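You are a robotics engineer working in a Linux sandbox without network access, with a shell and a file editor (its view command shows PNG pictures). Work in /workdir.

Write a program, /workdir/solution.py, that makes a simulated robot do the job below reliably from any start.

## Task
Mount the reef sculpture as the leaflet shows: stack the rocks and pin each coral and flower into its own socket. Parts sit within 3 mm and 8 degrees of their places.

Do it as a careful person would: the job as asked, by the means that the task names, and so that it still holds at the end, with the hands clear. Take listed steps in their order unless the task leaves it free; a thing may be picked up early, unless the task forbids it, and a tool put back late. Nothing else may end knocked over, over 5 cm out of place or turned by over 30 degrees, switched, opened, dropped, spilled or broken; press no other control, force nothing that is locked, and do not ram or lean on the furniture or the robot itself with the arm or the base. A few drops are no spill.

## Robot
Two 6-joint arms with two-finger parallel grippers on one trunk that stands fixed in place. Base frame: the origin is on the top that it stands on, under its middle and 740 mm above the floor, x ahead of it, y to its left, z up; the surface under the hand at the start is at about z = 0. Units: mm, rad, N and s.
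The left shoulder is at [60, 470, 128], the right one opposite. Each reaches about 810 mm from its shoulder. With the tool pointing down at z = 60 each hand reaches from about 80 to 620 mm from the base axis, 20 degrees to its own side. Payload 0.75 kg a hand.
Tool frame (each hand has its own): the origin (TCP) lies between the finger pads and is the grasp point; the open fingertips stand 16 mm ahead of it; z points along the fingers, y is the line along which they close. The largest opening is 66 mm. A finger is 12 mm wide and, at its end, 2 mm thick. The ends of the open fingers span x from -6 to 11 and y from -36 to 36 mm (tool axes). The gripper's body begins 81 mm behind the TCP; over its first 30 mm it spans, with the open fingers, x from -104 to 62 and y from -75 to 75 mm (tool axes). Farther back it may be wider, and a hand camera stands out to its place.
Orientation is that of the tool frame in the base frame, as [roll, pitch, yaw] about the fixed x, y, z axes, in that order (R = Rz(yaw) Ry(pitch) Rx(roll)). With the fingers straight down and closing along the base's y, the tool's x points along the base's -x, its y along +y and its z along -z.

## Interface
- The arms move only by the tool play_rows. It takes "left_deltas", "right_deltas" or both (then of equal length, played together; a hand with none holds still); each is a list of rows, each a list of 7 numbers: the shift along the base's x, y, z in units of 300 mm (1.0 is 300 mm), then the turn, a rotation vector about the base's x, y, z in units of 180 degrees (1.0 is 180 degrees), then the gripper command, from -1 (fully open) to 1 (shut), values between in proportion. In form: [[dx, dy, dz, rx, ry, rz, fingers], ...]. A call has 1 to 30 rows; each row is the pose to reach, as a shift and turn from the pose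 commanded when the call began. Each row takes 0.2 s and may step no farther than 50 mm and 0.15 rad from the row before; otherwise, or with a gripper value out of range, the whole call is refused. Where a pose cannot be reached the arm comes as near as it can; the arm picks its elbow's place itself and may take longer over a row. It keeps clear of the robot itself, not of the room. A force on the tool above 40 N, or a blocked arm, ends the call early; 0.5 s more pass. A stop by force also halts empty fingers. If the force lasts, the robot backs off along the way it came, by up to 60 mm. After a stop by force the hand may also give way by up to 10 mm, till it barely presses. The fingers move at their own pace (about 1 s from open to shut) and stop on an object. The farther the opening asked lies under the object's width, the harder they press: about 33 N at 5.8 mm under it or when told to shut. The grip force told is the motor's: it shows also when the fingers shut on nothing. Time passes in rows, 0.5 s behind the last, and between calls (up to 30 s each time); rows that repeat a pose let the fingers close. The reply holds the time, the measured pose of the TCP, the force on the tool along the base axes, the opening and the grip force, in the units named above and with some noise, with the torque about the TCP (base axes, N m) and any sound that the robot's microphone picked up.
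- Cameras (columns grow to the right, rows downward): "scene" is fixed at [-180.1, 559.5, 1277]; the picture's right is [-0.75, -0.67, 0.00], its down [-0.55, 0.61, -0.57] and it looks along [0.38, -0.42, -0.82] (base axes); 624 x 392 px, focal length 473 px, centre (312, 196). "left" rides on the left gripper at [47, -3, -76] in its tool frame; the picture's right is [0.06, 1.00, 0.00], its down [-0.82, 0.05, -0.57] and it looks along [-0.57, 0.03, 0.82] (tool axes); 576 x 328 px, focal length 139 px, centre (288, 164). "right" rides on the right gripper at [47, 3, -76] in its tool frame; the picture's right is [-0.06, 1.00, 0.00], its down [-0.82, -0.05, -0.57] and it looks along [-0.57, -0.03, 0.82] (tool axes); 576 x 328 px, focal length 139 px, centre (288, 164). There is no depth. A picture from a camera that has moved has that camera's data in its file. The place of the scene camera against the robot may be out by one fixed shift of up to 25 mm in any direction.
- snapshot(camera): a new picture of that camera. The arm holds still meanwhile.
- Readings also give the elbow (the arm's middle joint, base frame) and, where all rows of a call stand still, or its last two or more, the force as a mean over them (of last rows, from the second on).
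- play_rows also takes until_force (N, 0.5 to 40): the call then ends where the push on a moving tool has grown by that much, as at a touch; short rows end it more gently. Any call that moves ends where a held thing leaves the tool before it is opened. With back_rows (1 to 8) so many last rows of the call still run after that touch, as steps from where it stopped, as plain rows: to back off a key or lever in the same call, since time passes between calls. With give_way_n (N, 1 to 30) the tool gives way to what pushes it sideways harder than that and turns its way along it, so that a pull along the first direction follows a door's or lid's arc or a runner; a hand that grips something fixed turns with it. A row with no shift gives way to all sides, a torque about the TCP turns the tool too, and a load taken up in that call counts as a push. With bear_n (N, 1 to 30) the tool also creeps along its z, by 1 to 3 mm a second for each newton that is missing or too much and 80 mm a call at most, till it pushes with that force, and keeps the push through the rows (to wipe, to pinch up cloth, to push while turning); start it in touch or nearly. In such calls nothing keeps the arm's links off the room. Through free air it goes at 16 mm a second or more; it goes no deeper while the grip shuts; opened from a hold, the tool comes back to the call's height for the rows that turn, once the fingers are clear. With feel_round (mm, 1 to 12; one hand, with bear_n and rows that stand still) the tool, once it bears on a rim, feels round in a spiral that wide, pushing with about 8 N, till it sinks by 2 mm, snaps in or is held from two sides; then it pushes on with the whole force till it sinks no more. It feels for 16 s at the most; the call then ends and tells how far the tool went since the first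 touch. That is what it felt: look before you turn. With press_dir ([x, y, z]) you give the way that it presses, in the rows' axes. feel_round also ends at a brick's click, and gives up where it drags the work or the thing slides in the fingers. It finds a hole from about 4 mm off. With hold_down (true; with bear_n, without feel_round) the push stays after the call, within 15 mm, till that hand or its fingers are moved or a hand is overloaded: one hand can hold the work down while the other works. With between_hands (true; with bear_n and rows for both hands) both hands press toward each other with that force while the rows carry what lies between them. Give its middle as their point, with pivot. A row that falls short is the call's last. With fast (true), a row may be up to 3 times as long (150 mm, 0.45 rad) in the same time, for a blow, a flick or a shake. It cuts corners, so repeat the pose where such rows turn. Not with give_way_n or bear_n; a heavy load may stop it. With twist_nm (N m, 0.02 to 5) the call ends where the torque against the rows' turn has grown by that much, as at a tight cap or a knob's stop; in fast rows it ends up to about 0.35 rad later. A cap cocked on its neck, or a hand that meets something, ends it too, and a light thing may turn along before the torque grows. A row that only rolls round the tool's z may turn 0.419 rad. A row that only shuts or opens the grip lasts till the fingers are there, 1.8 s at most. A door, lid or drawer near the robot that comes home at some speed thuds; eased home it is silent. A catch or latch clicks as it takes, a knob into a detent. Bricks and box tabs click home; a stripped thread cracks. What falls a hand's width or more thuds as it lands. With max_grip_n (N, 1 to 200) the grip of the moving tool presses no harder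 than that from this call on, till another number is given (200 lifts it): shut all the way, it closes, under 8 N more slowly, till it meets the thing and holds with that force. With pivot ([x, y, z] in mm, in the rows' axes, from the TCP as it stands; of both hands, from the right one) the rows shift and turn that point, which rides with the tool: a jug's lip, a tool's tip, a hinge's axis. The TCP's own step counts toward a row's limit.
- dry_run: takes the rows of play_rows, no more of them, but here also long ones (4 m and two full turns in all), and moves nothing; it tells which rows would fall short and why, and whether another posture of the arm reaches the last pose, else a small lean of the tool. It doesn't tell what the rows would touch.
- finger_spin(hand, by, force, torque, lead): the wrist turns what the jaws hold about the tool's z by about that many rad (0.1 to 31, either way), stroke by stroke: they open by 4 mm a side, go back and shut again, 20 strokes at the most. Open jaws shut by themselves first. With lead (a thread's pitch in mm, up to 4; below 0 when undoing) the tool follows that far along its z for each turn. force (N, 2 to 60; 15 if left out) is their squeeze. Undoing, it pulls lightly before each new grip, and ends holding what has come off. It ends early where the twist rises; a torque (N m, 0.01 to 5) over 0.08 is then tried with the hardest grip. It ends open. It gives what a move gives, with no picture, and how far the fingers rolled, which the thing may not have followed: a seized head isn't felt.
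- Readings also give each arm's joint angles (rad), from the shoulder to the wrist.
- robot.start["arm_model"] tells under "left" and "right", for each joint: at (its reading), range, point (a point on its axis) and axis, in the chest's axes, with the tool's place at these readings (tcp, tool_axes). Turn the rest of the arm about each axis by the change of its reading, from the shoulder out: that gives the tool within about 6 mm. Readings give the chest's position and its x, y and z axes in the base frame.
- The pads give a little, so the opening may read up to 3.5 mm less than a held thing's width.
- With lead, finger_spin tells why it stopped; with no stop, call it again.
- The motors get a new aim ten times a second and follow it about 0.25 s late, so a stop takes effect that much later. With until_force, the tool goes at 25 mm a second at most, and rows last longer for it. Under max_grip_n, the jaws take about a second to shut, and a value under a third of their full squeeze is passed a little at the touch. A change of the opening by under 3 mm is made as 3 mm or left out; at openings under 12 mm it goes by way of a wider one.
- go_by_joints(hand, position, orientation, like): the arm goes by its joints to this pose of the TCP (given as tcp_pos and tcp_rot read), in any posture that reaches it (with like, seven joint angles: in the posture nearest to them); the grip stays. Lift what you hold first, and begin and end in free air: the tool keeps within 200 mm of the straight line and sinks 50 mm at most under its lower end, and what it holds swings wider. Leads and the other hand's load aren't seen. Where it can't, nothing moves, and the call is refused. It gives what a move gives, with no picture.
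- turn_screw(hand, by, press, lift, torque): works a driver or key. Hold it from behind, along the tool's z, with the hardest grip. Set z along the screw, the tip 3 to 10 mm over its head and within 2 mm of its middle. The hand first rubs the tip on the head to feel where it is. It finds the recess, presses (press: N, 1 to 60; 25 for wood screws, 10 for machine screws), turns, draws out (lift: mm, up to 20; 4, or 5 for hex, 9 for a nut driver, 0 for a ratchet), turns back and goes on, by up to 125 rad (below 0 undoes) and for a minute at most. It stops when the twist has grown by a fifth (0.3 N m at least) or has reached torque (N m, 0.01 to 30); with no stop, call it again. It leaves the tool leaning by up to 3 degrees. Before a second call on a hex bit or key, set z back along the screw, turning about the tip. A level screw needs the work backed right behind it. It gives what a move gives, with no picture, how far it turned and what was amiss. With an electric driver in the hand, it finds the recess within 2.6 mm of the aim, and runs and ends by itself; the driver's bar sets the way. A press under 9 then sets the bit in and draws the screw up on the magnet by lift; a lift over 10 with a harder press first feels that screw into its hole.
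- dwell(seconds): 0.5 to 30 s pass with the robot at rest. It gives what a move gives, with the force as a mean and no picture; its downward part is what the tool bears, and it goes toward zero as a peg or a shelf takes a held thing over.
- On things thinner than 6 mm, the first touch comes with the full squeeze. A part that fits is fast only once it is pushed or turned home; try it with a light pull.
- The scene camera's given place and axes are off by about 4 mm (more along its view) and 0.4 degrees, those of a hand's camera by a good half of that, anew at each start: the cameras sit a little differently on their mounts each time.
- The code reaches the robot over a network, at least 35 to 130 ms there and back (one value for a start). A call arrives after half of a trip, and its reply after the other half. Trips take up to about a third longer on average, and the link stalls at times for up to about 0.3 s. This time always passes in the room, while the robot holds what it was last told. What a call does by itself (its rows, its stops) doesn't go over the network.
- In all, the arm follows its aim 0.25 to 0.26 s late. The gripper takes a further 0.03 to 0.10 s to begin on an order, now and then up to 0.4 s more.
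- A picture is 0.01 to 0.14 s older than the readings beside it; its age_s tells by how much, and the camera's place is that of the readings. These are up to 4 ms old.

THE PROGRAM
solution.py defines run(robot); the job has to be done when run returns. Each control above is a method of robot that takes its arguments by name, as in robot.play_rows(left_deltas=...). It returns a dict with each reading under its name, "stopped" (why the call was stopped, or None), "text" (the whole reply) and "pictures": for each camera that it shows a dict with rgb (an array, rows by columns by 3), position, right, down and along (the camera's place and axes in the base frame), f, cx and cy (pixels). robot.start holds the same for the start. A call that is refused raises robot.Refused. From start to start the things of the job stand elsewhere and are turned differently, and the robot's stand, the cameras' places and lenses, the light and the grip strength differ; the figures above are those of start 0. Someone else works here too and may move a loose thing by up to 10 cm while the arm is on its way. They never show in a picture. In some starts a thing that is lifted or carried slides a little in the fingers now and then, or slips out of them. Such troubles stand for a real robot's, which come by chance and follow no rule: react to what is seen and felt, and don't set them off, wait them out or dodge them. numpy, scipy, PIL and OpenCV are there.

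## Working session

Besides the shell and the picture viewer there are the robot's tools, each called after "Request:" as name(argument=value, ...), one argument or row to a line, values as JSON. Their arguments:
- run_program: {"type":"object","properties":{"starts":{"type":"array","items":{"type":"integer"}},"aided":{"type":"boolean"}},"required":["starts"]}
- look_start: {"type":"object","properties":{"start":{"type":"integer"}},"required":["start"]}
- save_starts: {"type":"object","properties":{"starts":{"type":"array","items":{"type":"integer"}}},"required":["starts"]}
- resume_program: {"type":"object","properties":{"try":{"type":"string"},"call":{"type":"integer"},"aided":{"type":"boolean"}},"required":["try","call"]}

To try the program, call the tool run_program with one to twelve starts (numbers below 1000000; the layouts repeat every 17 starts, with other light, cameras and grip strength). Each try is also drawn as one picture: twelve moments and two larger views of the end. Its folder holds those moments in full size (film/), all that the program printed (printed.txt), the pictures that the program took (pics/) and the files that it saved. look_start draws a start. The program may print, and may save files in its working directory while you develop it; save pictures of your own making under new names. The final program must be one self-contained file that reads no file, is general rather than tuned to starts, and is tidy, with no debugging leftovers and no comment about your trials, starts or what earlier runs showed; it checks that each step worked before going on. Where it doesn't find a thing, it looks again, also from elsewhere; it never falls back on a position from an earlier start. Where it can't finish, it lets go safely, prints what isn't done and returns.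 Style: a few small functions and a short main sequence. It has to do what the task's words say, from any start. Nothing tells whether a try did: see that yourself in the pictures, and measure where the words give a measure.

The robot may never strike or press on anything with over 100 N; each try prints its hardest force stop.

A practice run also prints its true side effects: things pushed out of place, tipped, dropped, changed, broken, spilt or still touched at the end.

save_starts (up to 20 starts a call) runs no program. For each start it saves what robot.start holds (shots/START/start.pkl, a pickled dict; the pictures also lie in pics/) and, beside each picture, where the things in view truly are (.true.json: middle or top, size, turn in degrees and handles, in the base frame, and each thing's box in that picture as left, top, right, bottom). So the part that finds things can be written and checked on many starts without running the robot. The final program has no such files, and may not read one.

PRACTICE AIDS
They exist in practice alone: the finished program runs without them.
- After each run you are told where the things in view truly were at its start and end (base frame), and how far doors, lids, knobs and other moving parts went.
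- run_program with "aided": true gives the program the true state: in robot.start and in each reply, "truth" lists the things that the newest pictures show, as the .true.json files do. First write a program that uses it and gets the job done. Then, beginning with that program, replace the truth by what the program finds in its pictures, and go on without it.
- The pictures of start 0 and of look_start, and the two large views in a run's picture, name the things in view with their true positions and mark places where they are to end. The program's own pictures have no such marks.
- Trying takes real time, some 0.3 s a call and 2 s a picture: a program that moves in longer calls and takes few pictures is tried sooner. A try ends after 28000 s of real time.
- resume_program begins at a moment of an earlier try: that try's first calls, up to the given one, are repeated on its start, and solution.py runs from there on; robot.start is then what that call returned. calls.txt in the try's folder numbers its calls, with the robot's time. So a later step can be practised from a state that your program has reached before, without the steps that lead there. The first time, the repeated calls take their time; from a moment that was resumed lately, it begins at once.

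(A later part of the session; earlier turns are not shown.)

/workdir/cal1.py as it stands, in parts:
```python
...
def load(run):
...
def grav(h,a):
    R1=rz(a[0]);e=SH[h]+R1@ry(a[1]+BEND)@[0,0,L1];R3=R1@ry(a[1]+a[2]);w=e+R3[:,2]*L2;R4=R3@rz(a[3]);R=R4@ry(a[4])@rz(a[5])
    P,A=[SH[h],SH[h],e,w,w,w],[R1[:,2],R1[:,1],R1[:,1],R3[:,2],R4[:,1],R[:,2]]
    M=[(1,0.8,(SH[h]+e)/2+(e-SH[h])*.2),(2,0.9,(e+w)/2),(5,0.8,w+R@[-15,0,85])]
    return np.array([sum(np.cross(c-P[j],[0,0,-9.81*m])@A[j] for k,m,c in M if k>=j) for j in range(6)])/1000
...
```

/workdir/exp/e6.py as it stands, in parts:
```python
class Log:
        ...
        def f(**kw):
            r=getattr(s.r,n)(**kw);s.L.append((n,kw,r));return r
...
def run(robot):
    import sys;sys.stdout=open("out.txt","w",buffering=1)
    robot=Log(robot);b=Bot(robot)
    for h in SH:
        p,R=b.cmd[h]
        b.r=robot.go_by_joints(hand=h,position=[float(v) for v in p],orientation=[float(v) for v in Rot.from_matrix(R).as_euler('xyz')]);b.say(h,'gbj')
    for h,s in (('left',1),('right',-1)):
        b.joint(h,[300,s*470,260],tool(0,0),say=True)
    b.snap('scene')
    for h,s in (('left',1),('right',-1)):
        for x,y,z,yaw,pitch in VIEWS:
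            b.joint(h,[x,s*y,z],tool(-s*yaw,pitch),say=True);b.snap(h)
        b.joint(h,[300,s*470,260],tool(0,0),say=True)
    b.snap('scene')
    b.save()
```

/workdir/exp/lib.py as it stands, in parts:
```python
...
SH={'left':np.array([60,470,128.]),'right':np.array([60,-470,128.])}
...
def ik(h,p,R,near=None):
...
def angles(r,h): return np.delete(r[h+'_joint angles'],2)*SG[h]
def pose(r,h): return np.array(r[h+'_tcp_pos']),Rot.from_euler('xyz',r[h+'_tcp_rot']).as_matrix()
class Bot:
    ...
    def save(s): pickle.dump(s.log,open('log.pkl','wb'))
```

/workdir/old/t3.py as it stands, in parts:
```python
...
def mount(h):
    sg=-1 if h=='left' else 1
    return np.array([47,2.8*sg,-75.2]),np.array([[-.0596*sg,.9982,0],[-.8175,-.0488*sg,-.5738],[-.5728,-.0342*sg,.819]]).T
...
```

```bash
cd /workdir; cat > bias.py <<'EOF'
from cal1 import *
for s in (0,2,7,9,14,15):
  L=pickle.load(open(f'runs/006_start{s}/log.pkl','rb'))
  for h in SH:
    A=[];prev=None
    for e in L:
        if e[0]=='move' and e[1]==h:
            a=angles(e[3],h);q=ik(h,*pose(e[3],h),a);c=ik(h,*e[2],a)
            if prev is not None: A.append(np.r_[c-q,np.sign(c-prev)*(abs(c-prev)>.04),grav(h,q),c-prev])
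            prev=c
    A=np.array(A);o=[]
    for j in range(6):
        m=A[:,6+j]!=0;X=np.c_[np.ones(m.sum()),A[m,12+j],A[m,6+j],A[m,18+j]];c=np.linalg.lstsq(X,A[m,j]*1000,rcond=1e-3)[0]
        o.append('%5.1f %5.1f %5.1f %4.1f (%.1f)'%(*c,np.std(X@c-A[m,j]*1000)))
    print(s,h[0],' |'.join(o))
print(A[:,12:18].min(0),A[:,12:18].max(0))
EOF
python bias.py
```

```text
0 l   0.0   0.0   5.0 -1.3 (2.1) | -2.1  -1.8  11.0 -12.0 (2.9) |  9.0  -5.2   8.1  0.8 (2.4) |  0.5  -8.1   2.2  2.6 (2.2) | -1.0   2.5   2.3  7.4 (3.0) | -0.0  -0.0   6.5 -0.2 (3.2)
0 r   1.9  -0.0   0.3 11.7 (3.0) |  0.7  -2.6   9.2  0.6 (2.7) |  2.4  -3.3   8.7  0.4 (2.5) |  0.0  -9.2   2.0  3.3 (1.9) | -0.4   7.6  -0.4 11.2 (2.4) |  0.6  -0.0   5.9  1.0 (2.9)
2 l   0.5   0.0   6.0 -0.9 (1.7) | -0.8  -2.2  10.8 -6.2 (2.7) | 21.0  -8.5   8.4  3.0 (2.7) | -0.9 -19.0  -0.1  1.1 (2.4) | -0.5   4.5   0.3  9.4 (2.4) |  0.6  -0.0   4.6  0.3 (2.9)
2 r  -0.8   0.0   6.7 -4.1 (1.4) | -3.8  -1.7   9.2  1.4 (2.3) |  6.5  -4.5   8.3  3.9 (3.0) | -0.1 -17.1   1.2  0.0 (2.4) |  0.3   1.7  -1.6 13.9 (2.1) |  0.0  -0.0   6.9 -0.2 (3.3)
7 l  -0.3   0.0   3.3  6.2 (3.0) |  1.8  -2.9   8.8  4.9 (3.2) |  7.0  -4.7  10.2 -5.3 (4.2) | -0.5 -19.5   1.8 -0.7 (2.3) |  1.5 -10.4  -0.9  2.5 (3.9) | -0.5  -0.0   7.8 -0.3 (3.7)
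7 r  -0.7   0.0   7.6 -9.6 (2.6) |  6.3  -3.7  11.0  4.3 (3.0) |  6.6  -4.2   9.4  4.3 (4.9) |  0.3  -9.1   0.3  4.5 (3.2) |  0.2  -8.7   3.3 -0.9 (3.3) |  0.9  -0.0   1.5  3.3 (2.9)
9 l   0.7  -0.0   4.4 -1.1 (2.4) | -2.5  -1.8  14.7 -24.7 (3.2) | 13.3  -6.1  12.8 -13.4 (5.6) | -0.9 -16.9   0.7  2.6 (3.4) | -1.4   4.1   4.6  1.7 (3.8) |  0.3  -0.0   7.0 -0.0 (5.0)
9 r   1.4  -0.0   0.9  8.1 (3.4) | -2.9  -1.7   7.7  6.7 (3.1) |  0.4  -3.2  11.2 -9.7 (4.1) |  0.6 -13.8   0.7  1.9 (2.8) |  0.6   4.9  -1.6 17.7 (3.1) |  0.4  -0.0   7.2 -1.1 (5.1)
14 l   0.0   0.0   4.2  2.6 (1.8) |  1.3  -2.4  10.4 -3.6 (3.3) | -4.2  -2.0   8.9  3.1 (3.0) | -1.3 -20.3   0.7 -0.6 (1.6) |  0.7  -2.7   3.8  2.4 (3.4) |  2.0  -0.0   6.6 -0.7 (2.1)
14 r   0.4   0.0   4.3 -2.7 (1.8) | -2.1  -2.0   7.3  5.6 (2.3) | 17.0  -7.3   9.5 -0.3 (3.1) | -0.0 -15.1   2.5 -2.6 (2.3) | -0.2   1.9   1.0  3.3 (2.4) |  0.2  -0.0   9.2 -2.0 (3.1)
15 l  -0.5   0.0   2.9  4.0 (1.2) |  1.9  -2.9  10.5 -4.0 (2.3) |  6.8  -4.6   9.4 -0.1 (2.5) | -0.5 -17.4  -0.5  3.1 (2.5) |  1.0 -10.6   3.0 -3.5 (2.3) | -0.2  -0.0   4.2  1.6 (3.2)
15 r  -0.1  -0.0   4.0  1.8 (1.5) |  1.7  -2.8  10.3 -0.7 (1.7) | 11.7  -5.8   6.9  4.1 (2.5) |  0.5 -20.8   0.5 -0.5 (2.0) | -0.5  -4.3  -0.4  6.4 (3.0) | -0.5  -0.0   6.2  0.6 (3.0)
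[ 0.    2.56  3.41 -0.45 -0.18 -0.  ] [0.   8.38 4.02 0.45 0.39 0.  ]
```

```bash
cd /workdir; cat > src/10_arm.py <<'EOF'
"""Mounts the reef sculpture: the rocks first, then each coral and flower as the leaflet shows.

The arms calibrate themselves on a survey of the table.  Each thing is then measured again from
close by, gripped, measured in the hand, set into its place and checked there.
Lengths are in mm, angles in rad, both in the robot's base frame unless told otherwise.
"""
from itertools import product

import cv2
import numpy as np
from scipy.optimize import linear_sum_assignment
from scipy.sparse import coo_matrix
from scipy.sparse.csgraph import connected_components
from scipy.spatial.transform import Rotation

UP = np.array([0.0, 0.0, 1.0])
DEG = np.pi / 180
norm = np.linalg.norm


class Trouble(Exception):
    """A step did not work; the caller looks again and tries anew."""


# ---------------------------------------------------------------- geometry

def rot_z(a):
    c, s = np.cos(a), np.sin(a)
    return np.array([[c, -s, 0], [s, c, 0], [0, 0, 1]])


def rot_y(a):
    c, s = np.cos(a), np.sin(a)
    return np.array([[c, 0, s], [0, 1, 0], [-s, 0, c]])


def turned(vector):
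    return Rotation.from_rotvec(vector).as_matrix()


def turn_of(matrix):
    return Rotation.from_matrix(matrix).as_rotvec()


def unit(v):
    return v / norm(v, axis=-1, keepdims=True)


def heading(v):
    return np.arctan2(v[1], v[0])


def tool(yaw, pitch):
    """Fingers down, closing level, their tips swung by pitch towards the heading yaw."""
    return rot_z(yaw) @ rot_y(np.pi - pitch)


def adjust(misfit, size, rounds=6, start=None):
    """Robust Gauss-Newton.  Misfits are in units of their noise, unknowns of their prior spread."""
    x = np.zeros(size) if start is None else start
    for _ in range(rounds):
        r = misfit(x)
        slope = np.stack([(misfit(x + 1e-3 * e) - r) * 1e3 for e in np.eye(size)], 1)
        weighted = slope.T / (1 + r * r / 2)
        x = x - np.linalg.solve(weighted @ slope + np.eye(size), weighted @ r + x)
    return x


# ---------------------------------------------------------------- the arms

UPPER, FORE, HAND, BEND = 305.9, 300.0, 199.7, 0.1957
LOWEST = np.array([-2.9, -1.7, 0.25, -2.0, 0.25, -2.95])
HIGHEST = np.array([2.9, 1.15, 3.0, 2.0, 2.1, 2.95])
# Spread of an arm's errors: joint zeros, shift and tilt of its foot, shift and turn of its camera.
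SPREAD = np.r_[[0.05] * 6, 6, 6, 4, 0.01, 0.01, [2.5] * 3, [0.004] * 3]
FRICTION = np.array([4.0, 8.5, 7.5, 1.0, 1.5, 4.0]) / 1000    # how far a joint trails its aim
WIDE = 66.0


def forward(q):
    """TCP (from the shoulder) and tool axes at these joint angles."""
    waist = rot_z(q[0])
    forearm = waist @ rot_y(q[1] + q[2])
    axes = forearm @ rot_z(q[3]) @ rot_y(q[4]) @ rot_z(q[5])
    return waist @ rot_y(q[1] + BEND) @ UP * UPPER + forearm[:, 2] * FORE + axes[:, 2] * HAND, axes


def inverse(place, axes):
    """Joint angles for a TCP (from the shoulder) and tool axes; out of reach, the arm is straight."""
    wrist = place - axes[:, 2] * HAND
    span = min(norm(wrist), UPPER + FORE - 0.01)
    lean = np.arctan2(norm(wrist[:2]), wrist[2])
    upper = lean - np.arccos((UPPER ** 2 + span ** 2 - FORE ** 2) / (2 * UPPER * span))
    fore = lean + np.arccos((FORE ** 2 + span ** 2 - UPPER ** 2) / (2 * FORE * span))
    m = (rot_z(heading(wrist)) @ rot_y(fore)).T @ axes
    return np.array([heading(wrist), upper - BEND, fore - upper + BEND, np.arctan2(m[1, 2], m[0, 2]),
                     np.arccos(np.clip(m[2, 2], -1, 1)), np.arctan2(m[2, 1], -m[2, 0])])


def allowed(q):
    return bool((q > LOWEST).all() and (q < HIGHEST).all() and q[2] > BEND + 0.3)


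def droop(q):
    """How far the joints' aim has to lead them to bear the arm's weight."""
    return np.array([0, -3.2e-5 * norm(forward(q)[0][:2]), -0.01, -0.007 * np.sin(q[3]), 0, 0])


class Arm:
    def __init__(self, robot, side):
        self.robot, self.side = robot, side
        self.sign = 1 if side == "left" else -1
        self.shoulder = np.array([60.0, 470.0 * self.sign, 128.0])
        self.errors = np.zeros(len(SPREAD))
        self.opening = WIDE
        self.lead, self.way = np.zeros(6), np.zeros(6)
        place, axes = self.read(robot.start)
        eye, sight = camera_of(robot.start["pictures"][side])
        self.mount = axes.T @ (eye - place), axes.T @ sight
        self.aim = self.q

    def read(self, reply):
        place = np.array(reply[self.side + "_tcp_pos"], float)
        axes = Rotation.from_euler("xyz", reply[self.side + "_tcp_rot"]).as_matrix()
        self.q = inverse(place - self.shoulder, axes)
        self.width = reply[self.side + "_gripper_width"]
        return place, axes

    def pose(self, q=None, errors=None):
        """Where the tool truly is at these readings."""
        e = self.errors if errors is None else errors
        place, axes = forward((self.q if q is None else q) + e[:6])
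        tilt = turned([e[9], e[10], 0])
        return self.shoulder + e[6:9] + tilt @ place, tilt @ axes

    def lens(self, errors=None):
        """Place and axes of the hand's camera in the tool frame."""
        e = self.errors if errors is None else errors
        return self.mount[0] + e[11:14], turned(e[14:17]) @ self.mount[1]

    def joints(self, place, axes):
        """The readings at which the tool truly has this pose."""
        e = self.errors
        tilt = turned([e[9], e[10], 0])
        return inverse(tilt.T @ (place - self.shoulder - e[6:9]), tilt.T @ axes) - e[:6]

    def anchor(self, rise=0.0):
        """Gives the arm an absolute aim, from which later rows are counted."""
        place, axes = forward(self.q + droop(self.q))
        place = place + rise * UP
        self.read(self.robot.go_by_joints(
            hand=self.side, position=(place + self.shoulder).tolist(),
            orientation=Rotation.from_matrix(axes).as_euler("xyz").tolist()))
        self.aim = inverse(place, axes)

    def play(self, aims, **options):
        """Plays joint aims as rows."""
        for first in range(0, len(aims), 30):
            place, axes = forward(self.aim)
            batch = aims[first:first + 30]
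            rows = [np.r_[(p - place) / 300, turn_of(r @ axes.T) / np.pi, 1 - 2 * self.opening / WIDE].tolist()
                    for p, r in map(forward, batch)]
            reply = self.robot.play_rows(**{self.side + "_deltas": rows}, **options)
            self.read(reply)
            self.aim = batch[-1]
            if reply["stopped"] or norm(forward(self.aim)[0] - forward(self.q)[0]) > 45:
                self.anchor(rise=6)
                raise Trouble(f"the {self.side} arm was stopped: {reply['stopped']}")

    def travel(self, stations, pace=40.0):
        """Goes briskly through these readings."""
        aims = [self.aim]
        for q in stations:
            start, goal = aims[-1], q + droop(q)
            for count in range(1, 200):
                steps = np.linspace(start, goal, count + 1)
                poses = [forward(a) for a in steps]
                if all(norm(b[0] - a[0]) < pace and np.trace(b[1] @ a[1].T) > 1 + 2 * np.cos(0.135)
                       for a, b in zip(poses, poses[1:])):
                    break
            aims += list(steps[1:])
        self.play(aims[1:] + aims[-1:])
        self.lead = np.zeros(6)

    def creep(self, place, axes, pace=4.0, learn=True):
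        """Goes slowly and straight, each joint's aim leading it by its friction; returns the miss."""
        start, goal = self.q, self.joints(place, axes)
        self.way = np.where(abs(goal - start) > 5e-4, np.sign(goal - start), self.way)
        lead = droop(goal) + self.lead + self.way * FRICTION
        length = max(norm(place - self.pose()[0]), 100 * norm(turn_of(axes @ self.pose()[1].T)))
        steps = np.linspace(start, goal, int(length / pace) + 2) + lead
        self.play([*steps[int(length < pace):], steps[-1]])
        if learn:
            self.lead += 0.8 * np.clip(goal - self.q, -0.012, 0.012)
        return self.pose()[0] - place

    def settle(self, place, axes, within=0.6, pace=4.0):
        for _ in range(6):
            if norm(self.creep(place, axes, pace)) < within:
                break

    def grip(self, opening):
        self.opening = opening
        self.play([self.aim] * 2)

    def look(self):
        return View(self, self.robot.snapshot(camera=self.side)["pictures"][self.side])


EOF
cat > src/20_view.py <<'EOF'
# ---------------------------------------------------------------- pictures

def camera_of(picture):
    axes = np.column_stack([picture["right"], picture["down"], picture["along"]])
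    return np.array(picture["position"], float), Rotation.from_matrix(axes).as_matrix()


class View:
    """A picture of a hand's camera, with the readings at which it was taken."""

    def __init__(self, arm, picture):
        self.arm, self.rgb, self.focal = arm, np.ascontiguousarray(picture["rgb"], np.uint8), picture["f"]
        self.centre = np.array([picture["cx"], picture["cy"]]) - 0.5
        eye, sight = camera_of(picture)
        axes = sight @ arm.mount[1].T
        self.q = inverse(eye - axes @ arm.mount[0] - arm.shoulder, axes)
        self.width = arm.width
        self.update()

    def camera(self, errors=None):
        (place, axes), (eye, sight) = self.arm.pose(self.q, errors), self.arm.lens(errors)
        return place + axes @ eye, axes @ sight

    def update(self):
        """Takes up the arm's calibration and masks the fingers."""
        self.tool = place, axes = self.arm.pose(self.q)
        self.eye, self.sight = self.camera()
        self.clear = np.ones(self.rgb.shape[:2], np.uint8)
        self.clear[-24:] = 0
        for side in (-1, 1):
            for piece in (FINGER_OUTLINE[:4], FINGER_OUTLINE[2:]):
                corners = (piece + [0, self.width / 2, 0]) * [1, side, 1]
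                outline = cv2.convexHull(self.pixels(place + corners @ axes.T).astype(np.int32))
                cv2.fillConvexPoly(self.clear, outline, 0)

    def pixels(self, points):
        local = (points - self.eye) @ self.sight
        return local[..., :2] / np.maximum(local[..., 2:], 1.0) * self.focal + self.centre

    def rays(self, pixels):
        flat = (pixels - self.centre) / self.focal
        return unit(np.concatenate([flat, np.ones_like(flat[..., :1])], -1)) @ self.sight.T

    def sample(self, points):
        """The colours at a grid of points, and which of them are in sight."""
        at = self.pixels(points).astype(np.float32)
        return (cv2.remap(self.rgb, at, None, cv2.INTER_CUBIC, borderMode=cv2.BORDER_REPLICATE),
                cv2.remap(self.clear, at, None, cv2.INTER_NEAREST) > 0)


FINGER_OUTLINE = np.array([[11, -2, 18], [-6, -2, 18], [17, 22, -30], [-14, -2, -30], [17, -2, -30],
                           [26, 50, -48], [26, 50, -72], [-25, 50, -60], [-25, -2, -60], [5, -2, -62]], float)


def grid(centre, half, step):
    """A level square of points around a centre; rows run along x."""
    line = np.arange(-half, half + step / 2, step)
    x, y = np.meshgrid(line, line, indexing="ij")
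    return np.dstack([x, y, 0 * x]) + centre


# ---------------------------------------------------------------- calibration

TABLE_TOP, BOARD_TOP, BASE_TOP, MIDDLE_HEIGHT = 0.0, 20.0, 42.0, 32.8
LEVELS = np.array([TABLE_TOP, BOARD_TOP, BASE_TOP, BOARD_TOP + MIDDLE_HEIGHT])


def features(view):
    """SIFT features of the picture as seen from above: places, rays, looks and headings."""
    ground = grid(np.r_[view.eye[:2], 30], 1.6 * (view.eye[2] - 30), 1.75)
    colours, seen = view.sample(ground)
    x, y, w, h = cv2.boundingRect(seen.astype(np.uint8))
    ground, grey, seen = (a[y:y + h, x:x + w] for a in (ground, colours[..., 1], seen))
    spots, looks = cv2.SIFT_create(contrastThreshold=0.01).detectAndCompute(
        np.ascontiguousarray(grey), cv2.erode(seen.astype(np.uint8), np.ones((7, 7))))
    small = [k for k, s in enumerate(spots) if s.size < 11]
    places = ground[0, 0] + np.array([[spots[k].pt[1] - 0.25, spots[k].pt[0] - 0.25, 0] for k in small]) * 1.75
    return (places, unit(places - view.eye) @ view.sight, np.sqrt(looks[small] / looks[small].sum(1)[:, None]),
            np.array([spots[k].angle for k in small]) * DEG)


def matches(found):
    """Pairs of features, numbered through all pictures, that show the same spot."""
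    first = np.cumsum([0] + [len(f[0]) for f in found])
    pairs = []
    for i, a in enumerate(found):
        for j, b in enumerate(found[:i]):
            likeness, rows = a[2] @ b[2].T, np.arange(len(a[2]))
            best = likeness.argmax(1)
            gap = 1 - likeness[rows, best]
            likeness[rows, best] = 0
            good = ((gap < 0.6 * (1 - likeness.max(1))) & (gap < 0.09) & (norm(a[0] - b[0][best], axis=1) < 80)
                    & (np.cos(a[3] - b[3][best]) > 0.9))
            pairs.append(np.c_[first[i] + rows, first[j] + best][good])
    return np.vstack(pairs)


def crossings(eyes, rays, track, weights):
    """For each track, the point nearest to all its rays."""
    across = (np.eye(3) - rays[:, :, None] * rays[:, None]) * weights[:, None, None]
    total = coo_matrix((np.ones(len(track)), (track, np.arange(len(track))))).tocsr()
    return np.linalg.solve((total @ across.reshape(-1, 9)).reshape(-1, 3, 3) + 1e-12 * np.eye(3),
                           (total @ (across @ eyes[:, :, None])[..., 0])[..., None])[..., 0]


def calibrate(arms, views):
    """Finds the arms' errors such that all pictures agree on the spots that they share."""
    found = [features(v) for v in views]
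    pairs = matches(found)
    owner = np.repeat(np.arange(len(views)), [len(f[0]) for f in found])
    local = np.vstack([f[1] for f in found])

    def lines(x):
        errors = x.reshape(len(arms), -1) * SPREAD
        eyes, sights = map(np.array, zip(*(v.camera(errors[arms.index(v.arm)]) for v in views)))
        return lambda k: (eyes[owner[k]], (sights[owner[k]] @ local[k, :, None])[..., 0])

    def skew(x, among):
        (eye_a, a), (eye_b, b) = map(lines(x), among.T)
        n, m = np.cross(eye_a - eye_b, a), np.cross(eye_a - eye_b, b)
        return (n * b).sum(1) / np.sqrt((n * n + m * m).sum(1) + 1e-9)

    def bundle(x, spots, track, weights):
        eyes, rays = lines(x)(spots)
        points = crossings(eyes, rays, track, weights)
        return points, np.cross(unit(points[track] - eyes), rays), norm(points[track] - eyes, axis=1)

    x = np.zeros(len(arms) * len(SPREAD))
    for noise in (0.02, 0.003):
        x = adjust(lambda x: skew(x, pairs[::4]) / noise, len(x), 4, x)
    pairs = pairs[abs(skew(x, pairs)) < 0.004]
    label = connected_components(coo_matrix((np.ones(len(pairs)), pairs.T), (len(local),) * 2), False)[1]
    sound = np.ones(len(local), bool)
    for _ in range(2):
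        spots = np.flatnonzero(sound & (np.bincount(label, sound)[label] >= 3))
        track = np.unique(label[spots], return_inverse=True)[1]
        points, _, ranges = bundle(x, spots, track, np.ones(len(spots)))
        rise = max(np.arange(-14, 14, 0.5), key=lambda r: (abs(points[:, 2:] + r - LEVELS) < 1.5).sum())
        level = LEVELS[abs(points[:, 2:] + rise - LEVELS).argmin(1)]
        flat = abs(points[:, 2] + rise - level) < 3

        def misfit(x):
            moved, off, _ = bundle(x, spots, track, ranges ** -2.0)
            return np.r_[off.ravel() / 0.0015, (moved[:, 2] - level)[flat]]

        x = adjust(misfit, len(x), 4, x)
        off = norm(bundle(x, spots, track, ranges ** -2.0)[1], axis=1)
        sound[spots[off > 0.005]] = False
    if len(spots) < 500 or np.median(off) > 0.003:
        raise Trouble("the pictures do not agree on where the cameras are")
    for arm, errors in zip(arms, x.reshape(len(arms), -1) * SPREAD):
        arm.errors = errors
    for view in views:
        view.update()


EOF
cat > build.sh <<'EOF'
#!/bin/bash
cd /workdir; cat src/[0-9]*.py > core.py
EOF
chmod +x build.sh; ./build.sh
cat > off.py <<'EOF'
import pickle,os,time,sys
from core import *
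np.set_printoptions(precision=2,suppress=True,linewidth=170)
def sheet(ims,cols,out='v/a.png',scale=1,interp=cv2.INTER_CUBIC):
    ims=[np.dstack([i]*3) if i.ndim==2 else i for i in ims]
    h=max(i.shape[0] for i in ims);w=max(i.shape[1] for i in ims)
    W=np.zeros((h*((len(ims)+cols-1)//cols),w*cols,3),np.uint8)
    for k,i in enumerate(ims): W[h*(k//cols):h*(k//cols)+i.shape[0],w*(k%cols):w*(k%cols)+i.shape[1]]=np.clip(i,0,255)
    if scale!=1: W=cv2.resize(W,None,fx=scale,fy=scale,interpolation=interp)
    cv2.imwrite(out,W[...,::-1])
class Stub: pass
def survey6(s,fresh=False):
    L=pickle.load(open(f'runs/006_start{s}/log.pkl','rb'));r=Stub();r.start=L[0][1]
    arms=[Arm(r,h) for h in ('left','right')];f=f'v/cal{s}.npy'
    if os.path.exists(f) and not fresh:
        for a,e in zip(arms,np.load(f)): a.errors=e
    V=[View(arms[e[1]=='right'],e[2]['pictures'][e[1]]) for e in L if e[0]=='snap' and e[1]!='scene']
    if not arms[0].errors.any():
        t=time.time();calibrate(arms,V);np.save(f,[a.errors for a in arms]);print('cal',s,time.time()-t)
        for a in arms: print(a.errors*np.r_[[57.3]*6,1,1,1,57.3,57.3,1,1,1,[57.3]*3])
    truth={}
    for e in L:
        if e[0]=='snap':
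            for t in e[2].get('truth') or []: truth[str(t.get('middle'))]=t
    return arms,V,list(truth.values())
EOF
export OMP_NUM_THREADS=1 OPENBLAS_NUM_THREADS=1; python -c "
from off import *
for s in (0,2,7,9,14,15): arms,V,T=survey6(s)
print(len(T),T[:2])
sheet([np.where(v.clear[...,None]>0,v.rgb,v.rgb//2+[100,0,0]) for v in (V[2],V[18])],2,scale=1.5)
"
```

```text
cal 0 3.581191301345825
[ 0.26 -0.1  -0.5  -2.34 -3.02 -0.55 -0.08  2.66 -0.55 -0.23  0.33  1.31  1.75 -0.42 -0.01 -0.34 -0.02]
[-1.59 -0.4   0.03  3.34 -0.87  0.63  0.06 -2.69  1.24  0.25  0.43 -0.27  0.63  1.48  0.3  -0.1  -0.  ]
cal 2 4.2665886878967285
[-1.3  -0.08 -0.71  0.09 -1.22  0.14  0.03  1.45 -1.43  0.23  0.3   1.67  1.06 -0.05 -0.08  0.28 -0.01]
[-0.88 -0.29 -0.05 -0.56  3.05 -0.83 -0.06 -1.44 -0.32  0.09  0.54 -1.27 -0.43 -2.13 -0.03  0.33 -0.  ]
cal 7 3.5801992416381836
[ 0.21  0.14 -0.22  0.16  1.8  -1.35  0.63 -0.73  0.32 -0.03  0.03 -0.51  0.74 -2.68 -0.08 -0.03 -0.01]
[ 0.63 -0.22 -0.1  -1.23 -0.04 -2.21 -0.63  0.74  0.38  0.01  0.35  0.46  2.18 -1.86  0.21 -0.04 -0.03]
cal 9 3.700165033340454
[-0.56  0.2  -0.08  0.02 -0.68 -1.67 -0.59  2.24  0.64 -0.   -0.09  2.91  0.71 -1.11  0.06  0.01 -0.02]
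[-1.62 -0.33  0.73  3.79  1.11 -3.51  0.56 -2.24  1.49  0.2   0.02  2.53  0.03 -6.68 -0.16  0.18 -0.02]
cal 14 4.010017395019531
[-0.43  0.2   0.28 -0.12 -1.46  0.38  0.29 -0.85  0.89 -0.1  -0.27 -2.45  0.28  2.89  0.15  0.11  0.  ]
[ 0.14  0.26  0.13 -1.77  0.74 -1.1  -0.31  0.86  0.85 -0.17 -0.36  3.38 -1.88  0.66  0.   -0.11  0.01]
cal 15 3.7158122062683105
[-0.85  0.07  0.51  1.52 -0.37 -0.25  0.54 -2.65  0.74  0.17 -0.32  0.66 -0.73 -0.4   0.18 -0.09  0.  ]
[ 0.78 -0.27  0.45 -3.74  1.29  2.65 -0.54  2.64  1.02 -0.37  0.07  1.12  2.65 -3.45  0.1   0.09 -0.  ]
1 [{'name': 'pinned branch coral', 'centre': [362.0, 433.0, 20.0], 'size': [34.0, 34.0, 41.0], 'yaw': -14.0, 'tilt': 0, 'foot_top_z': [0.0, 41.0]}]
```

View /workdir/v/a.png

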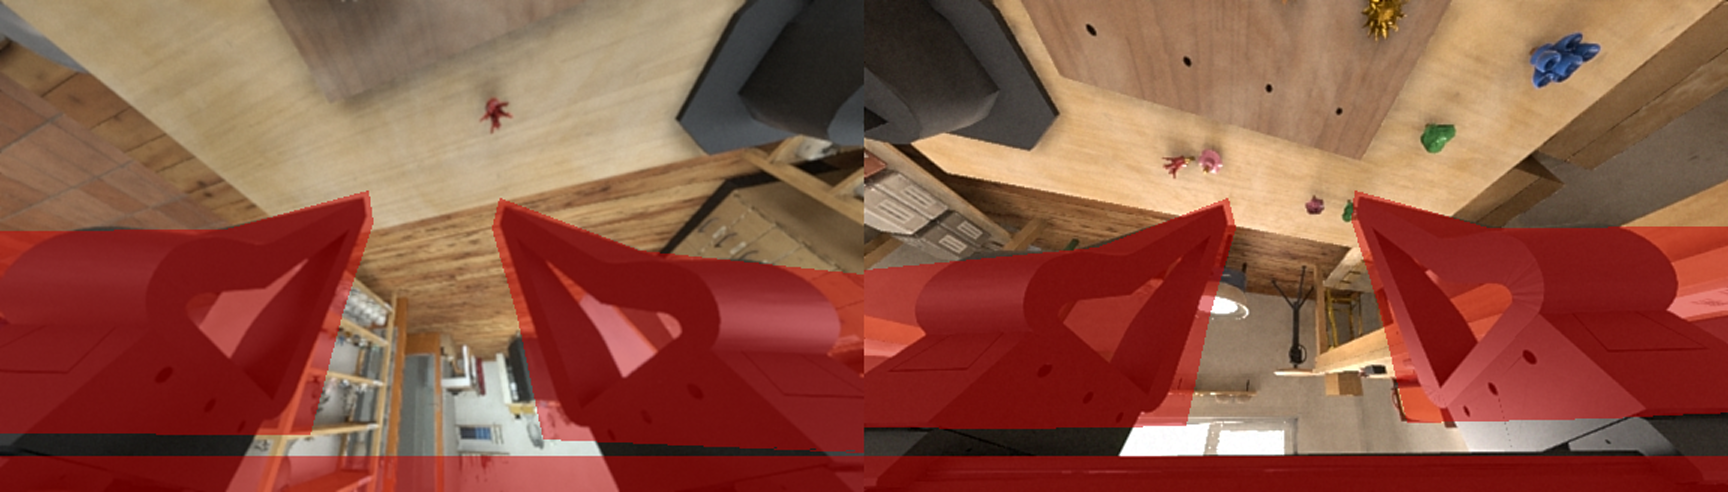

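```bash
cd /workdir; sed -i 's/self.clear\[-24:\] = 0/self.clear[-48:] = 0/' src/20_view.py; ./build.sh; sed -i "s/t.get('middle')/t['centre']/" off.py; cat > m1.py <<'EOF'
from off import *
def mosaic(V,G):
    A=[]
    for v in V:
        c,s=v.sample(G);s&=(norm(G-v.eye,axis=-1)<2.2*(v.eye[2]-G[...,2]))
        A.append(np.where(s[...,None],c.astype(np.float16),np.nan))
    return np.nan_to_num(np.nanmedian(np.array(A,np.float32),0))[::-1,::-1]
if __name__=='__main__':
    import warnings;warnings.simplefilter('ignore')
    arms,V,T=survey6(14)
    G=grid([330,0,0],660,2.0)[110:560]
    a=mosaic(V,G)
    b=mosaic(V,grid([350,-40,42],150,.66));c=mosaic(V,grid([445,250,52.8],100,.44))
    sheet([cv2.resize(a,None,fx=1.4,fy=1.4),np.hstack([b[:455,:455],c[:455,:455]])],1)
EOF
python m1.py
```

```text
(no output)
```

View /workdir/v/a.png

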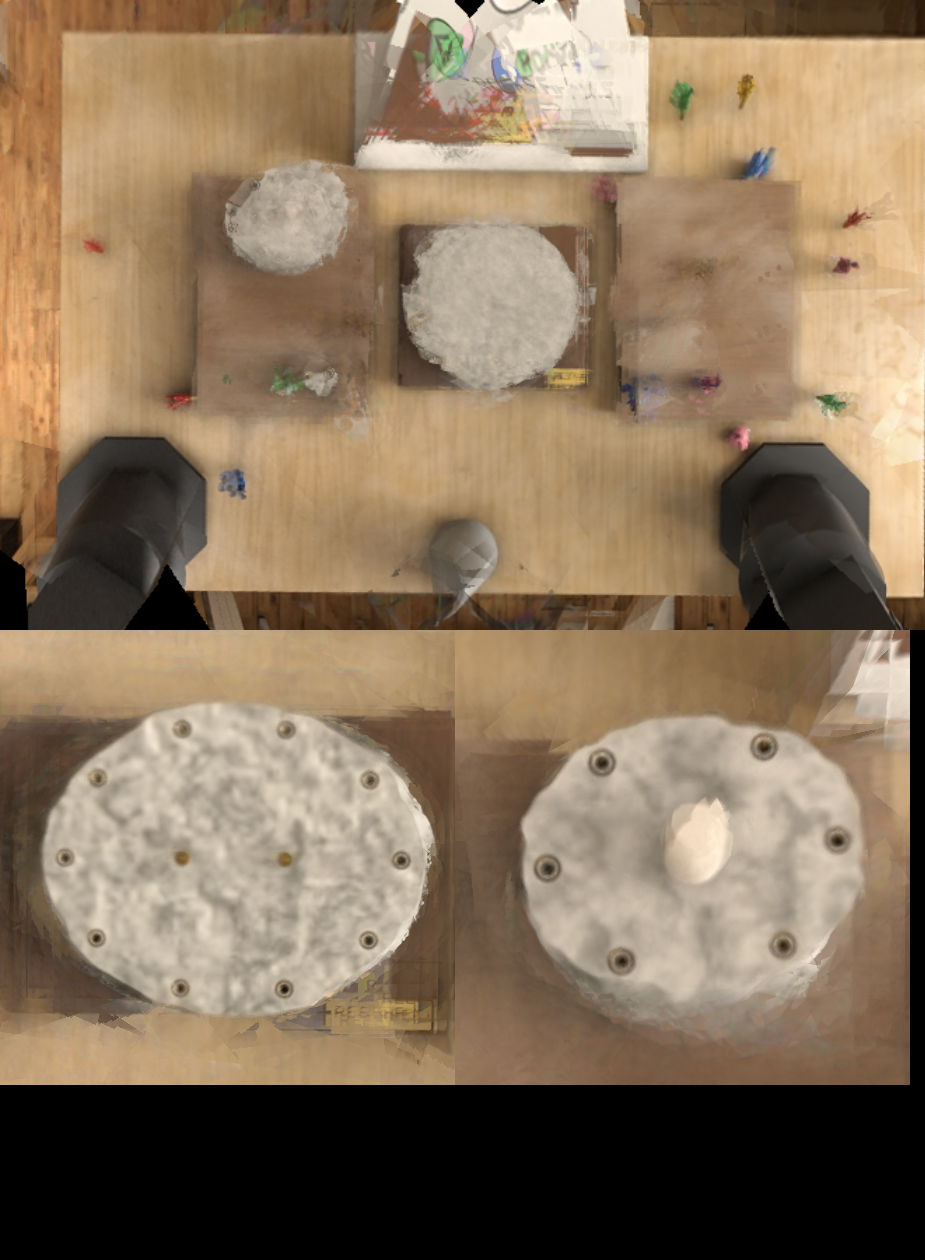

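```bash
cd /workdir; cat > m2.py <<'EOF'
from off import *
S=np.array([[89.5*np.sin(k*np.pi/5),111*np.cos(k*np.pi/5),42] for k in range(10)])+[350,-40,0]
rng=np.random.default_rng(0);ims=[]
for s in (0,2,7,9,14,15):
    arms,V,T=survey6(s)
    for arm in arms:
        c=[]
        for v in V:
            if v.arm is arm:
                for p in S:
                    col,seen=v.sample(grid(p,12,.4))
                    if seen.all() and norm(p-v.eye)<235 and (v.eye[2]-42)/norm(p-v.eye)>.55: c.append(col)
        ims+=[c[i] for i in rng.choice(len(c),12,False)]
sheet(ims,24,scale=1.2)
EOF
python m2.py
```

```text
(no output)
```

View /workdir/v/a.png

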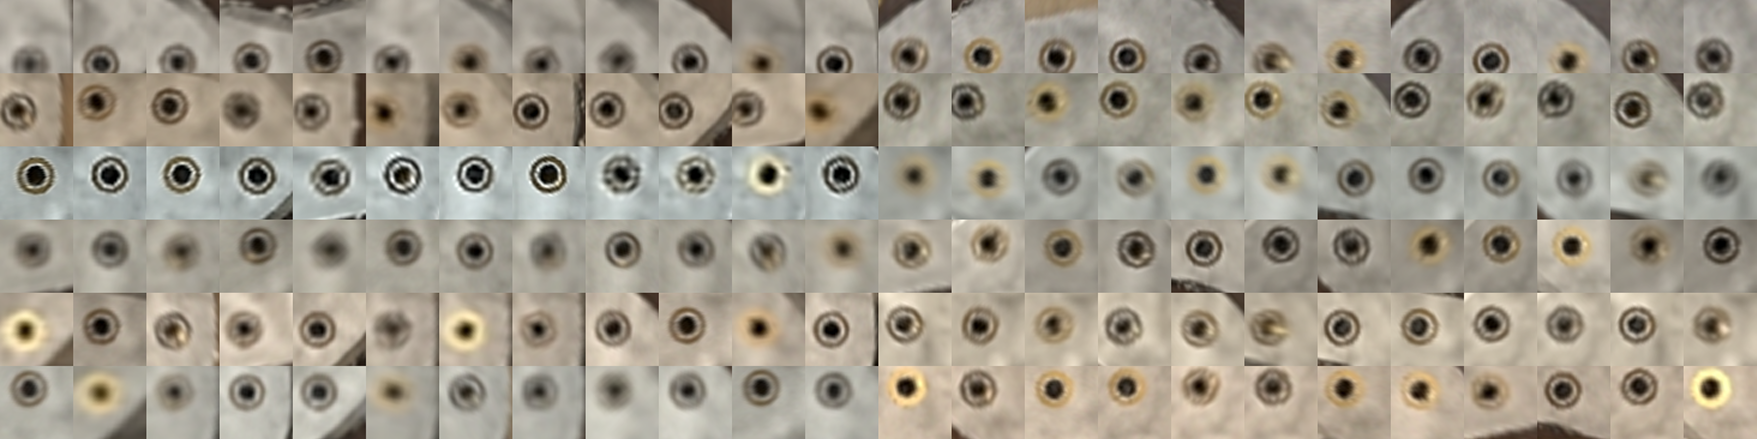

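```bash
cd /workdir; cat > m3.py <<'EOF'
from off import *
K=['rose','dahlia','branch','lettuce','sponge','lily']
COL=dict(rose=(255,100,200),dahlia=(255,220,0),branch=(255,0,0),lettuce=(0,220,0),sponge=(60,100,255),lily=(255,255,255),table=(170,140,90),board=(130,80,60),plate=(0,200,200),rock=(130,130,130))
ims=[]
for s in (0,2,7,9,14,15):
    arms,V,T=survey6(s)
    sh={0:(7.5,0),2:(1,-3),7:(0,0),9:(-1,0),14:(-1.5,-1),15:(-4,0)}[s]
    im=np.zeros((500,500,3),np.uint8)
    for arm in arms:
        W=[v for v in V if v.arm is arm]
        def get(G,far=330):
            o=[np.zeros((0,3))]
            for v in W:
                c,seen=v.sample(G+[*sh,0])
                if seen.all() and norm(G[0,0]-v.eye)<far: o.append(c.reshape(-1,3))
            return np.vstack(o)+4.
        grey=np.median(get(grid([350,-40,42],25,5)),0);print(s,grey)
        def plot(c,name):
            L=np.log(c/grey);u=L[:,0]-L[:,1];w=L[:,2]-L[:,1]
            im[np.clip(250-w*110,0,499).astype(int),np.clip(200+u*130,0,499).astype(int)]=COL[name]
        for t in T:
            for k in K:
                if k in t['name']: plot(get(grid(np.array(t['centre'])+[0,0,7*(t['tilt']==0)],5,2.5)),k)
        for p in ([150,100,0],[160,-150,0],[600,400,0],[690,-520,0],[500,0,0],[250,560,0]): plot(get(grid(p,12,6),500),'table')
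        for p in ([280,300,20],[360,-300,20],[430,-380,20]): plot(get(grid(p,8,4)),'board')
        plot(get(grid([248,80,12],6,3)),'plate');plot(get(grid([350,-40,42],25,8)),'rock')
    im[250,::4]=90;im[::4,200]=90;im[::55,::65]=255
    ims.append(im)
sheet(ims,3,scale=1.2,interp=cv2.INTER_NEAREST)
print(set(t['name'] for t in T))
EOF
python m3.py
```

```text
0 [168. 162. 151.]
0 [167. 163. 156.]
2 [177. 162. 141.]
2 [170. 167. 153.]
7 [170.  177.5 175. ]
7 [175. 177. 170.]
9 [166.  161.5 148. ]
9 [164. 158. 146.]
14 [191. 178. 161.]
14 [191. 180. 160.]
15 [184. 182. 171.]
15 [198.  181.5 162. ]
{'peak rock', 'pinned rose', 'reef base', 'pinned tube sponge', 'pinned dahlia', 'pinned lettuce coral', 'middle rock', 'pinned branch coral'}
```

View /workdir/v/a.png

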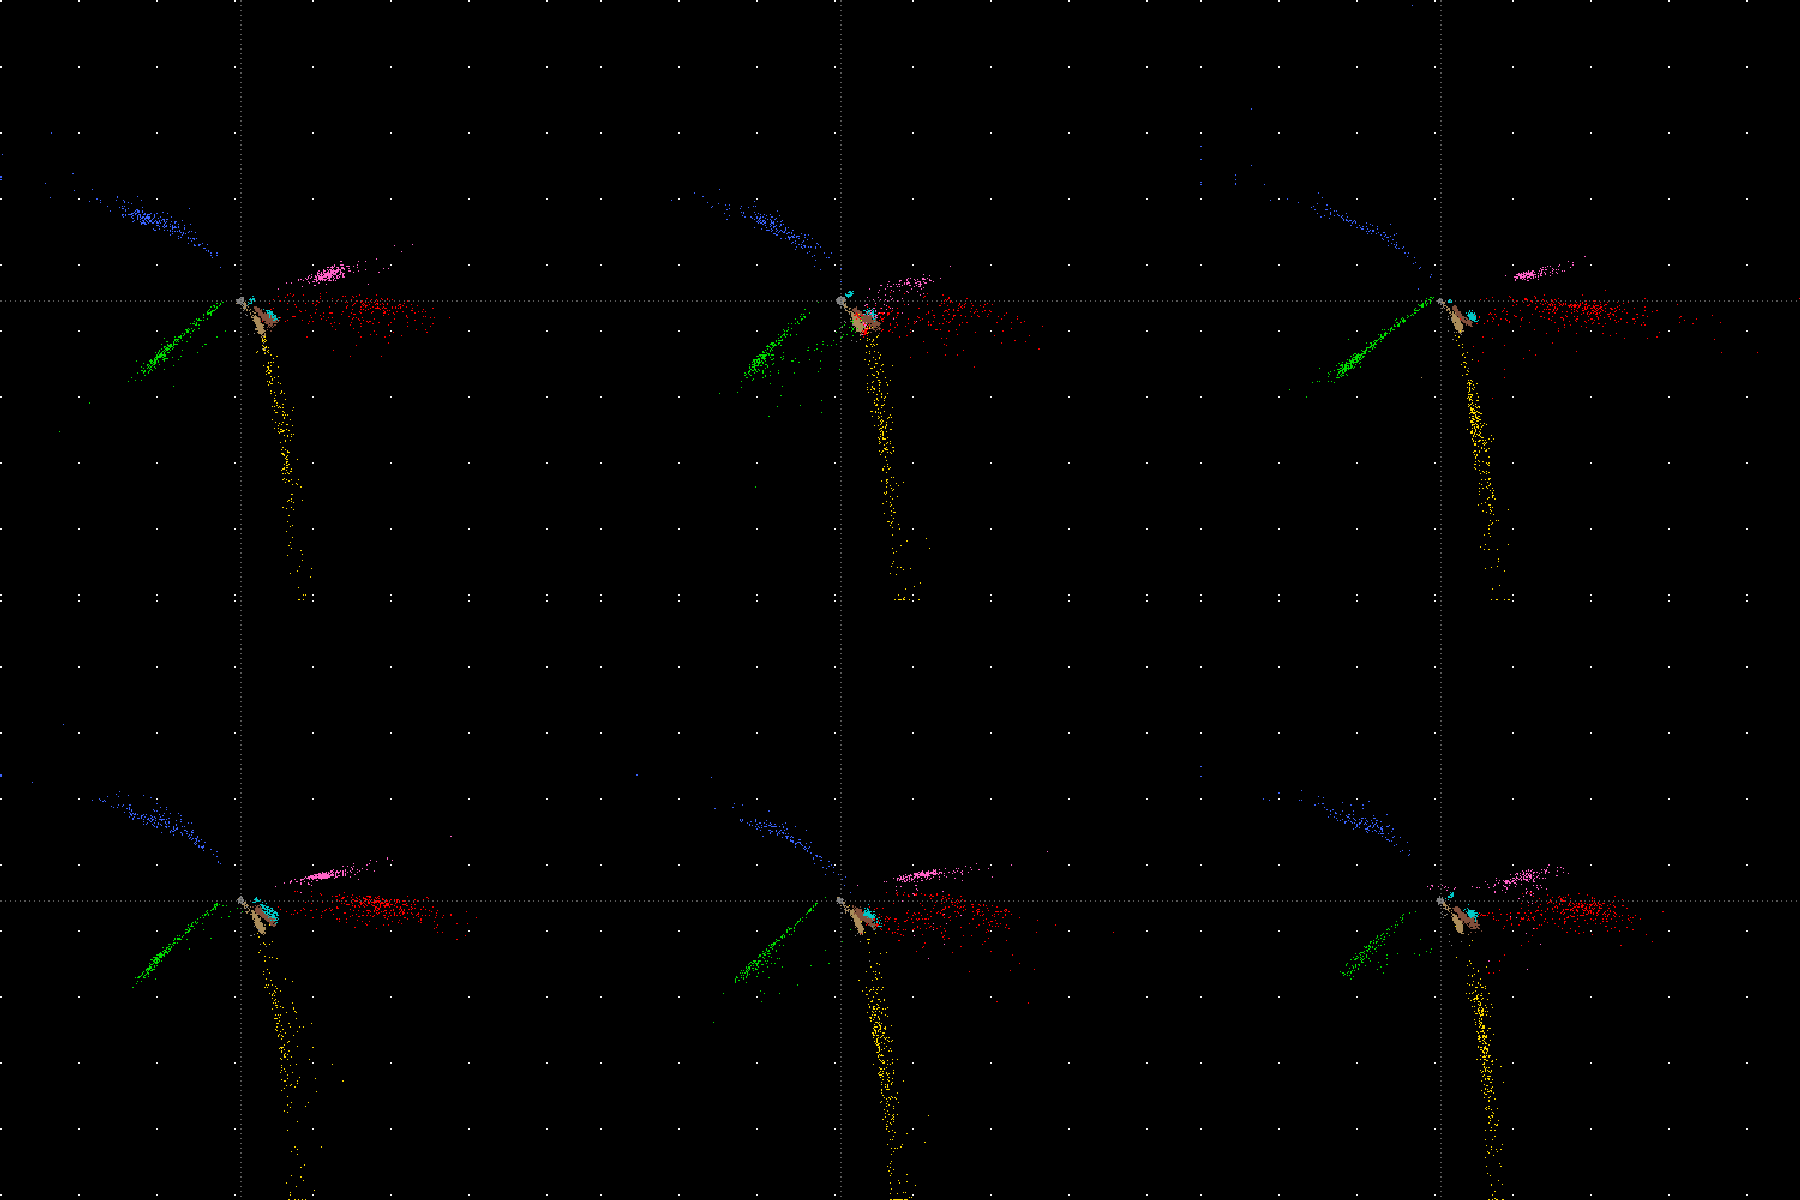

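```bash
cd /workdir; cat > m4.py <<'EOF'
from off import *
def ramp(x,a,b): return np.clip((x-a)/(b-a),0,1)
def masks(rgb,grey):
    L=np.log((rgb+np.float32(6))/(grey+6));u=L[...,0]-L[...,1];w=L[...,2]-L[...,1];s=.75*u+.66*w
    return dict(red=ramp(s,.1,.3),green=ramp(np.minimum(-u+.05,-s),.06,.3),blue=ramp(np.minimum(w,-u),0,.25),yellow=ramp(np.minimum(-w-.3+np.minimum(u-.1,0)*2,-s),.1,.3),
      white=ramp(np.hypot(u,w),.13,.06)*ramp(L[...,1],-.9,-.6))
if __name__=='__main__':
  ims=[]
  for s,ks in ((14,(18,20,22,23)),(7,(3,17,19,22)),(2,(0,16,18,31))):
    arms,V,T=survey6(s)
    for k in ks:
        v=V[k];grey=np.median(np.vstack([x.sample(grid([350,-40,42],25,5))[0].reshape(-1,3) for x in V if x.arm is v.arm and x.sample(grid([350,-40,42],25,5))[1].all()]),0)
        m=masks(v.rgb,grey);o=sum(m[n][...,None]*np.array(c) for n,c in dict(red=(255,0,0),green=(0,255,0),blue=(40,80,255),yellow=(255,230,0),white=(200,200,200)).items())*v.clear[...,None]
        ims.append(np.vstack([v.rgb[:170],o[:170]])[::-1,::-1])
  sheet(ims,3,scale=1.1)
EOF
python m4.py
```

```text
(no output)
```

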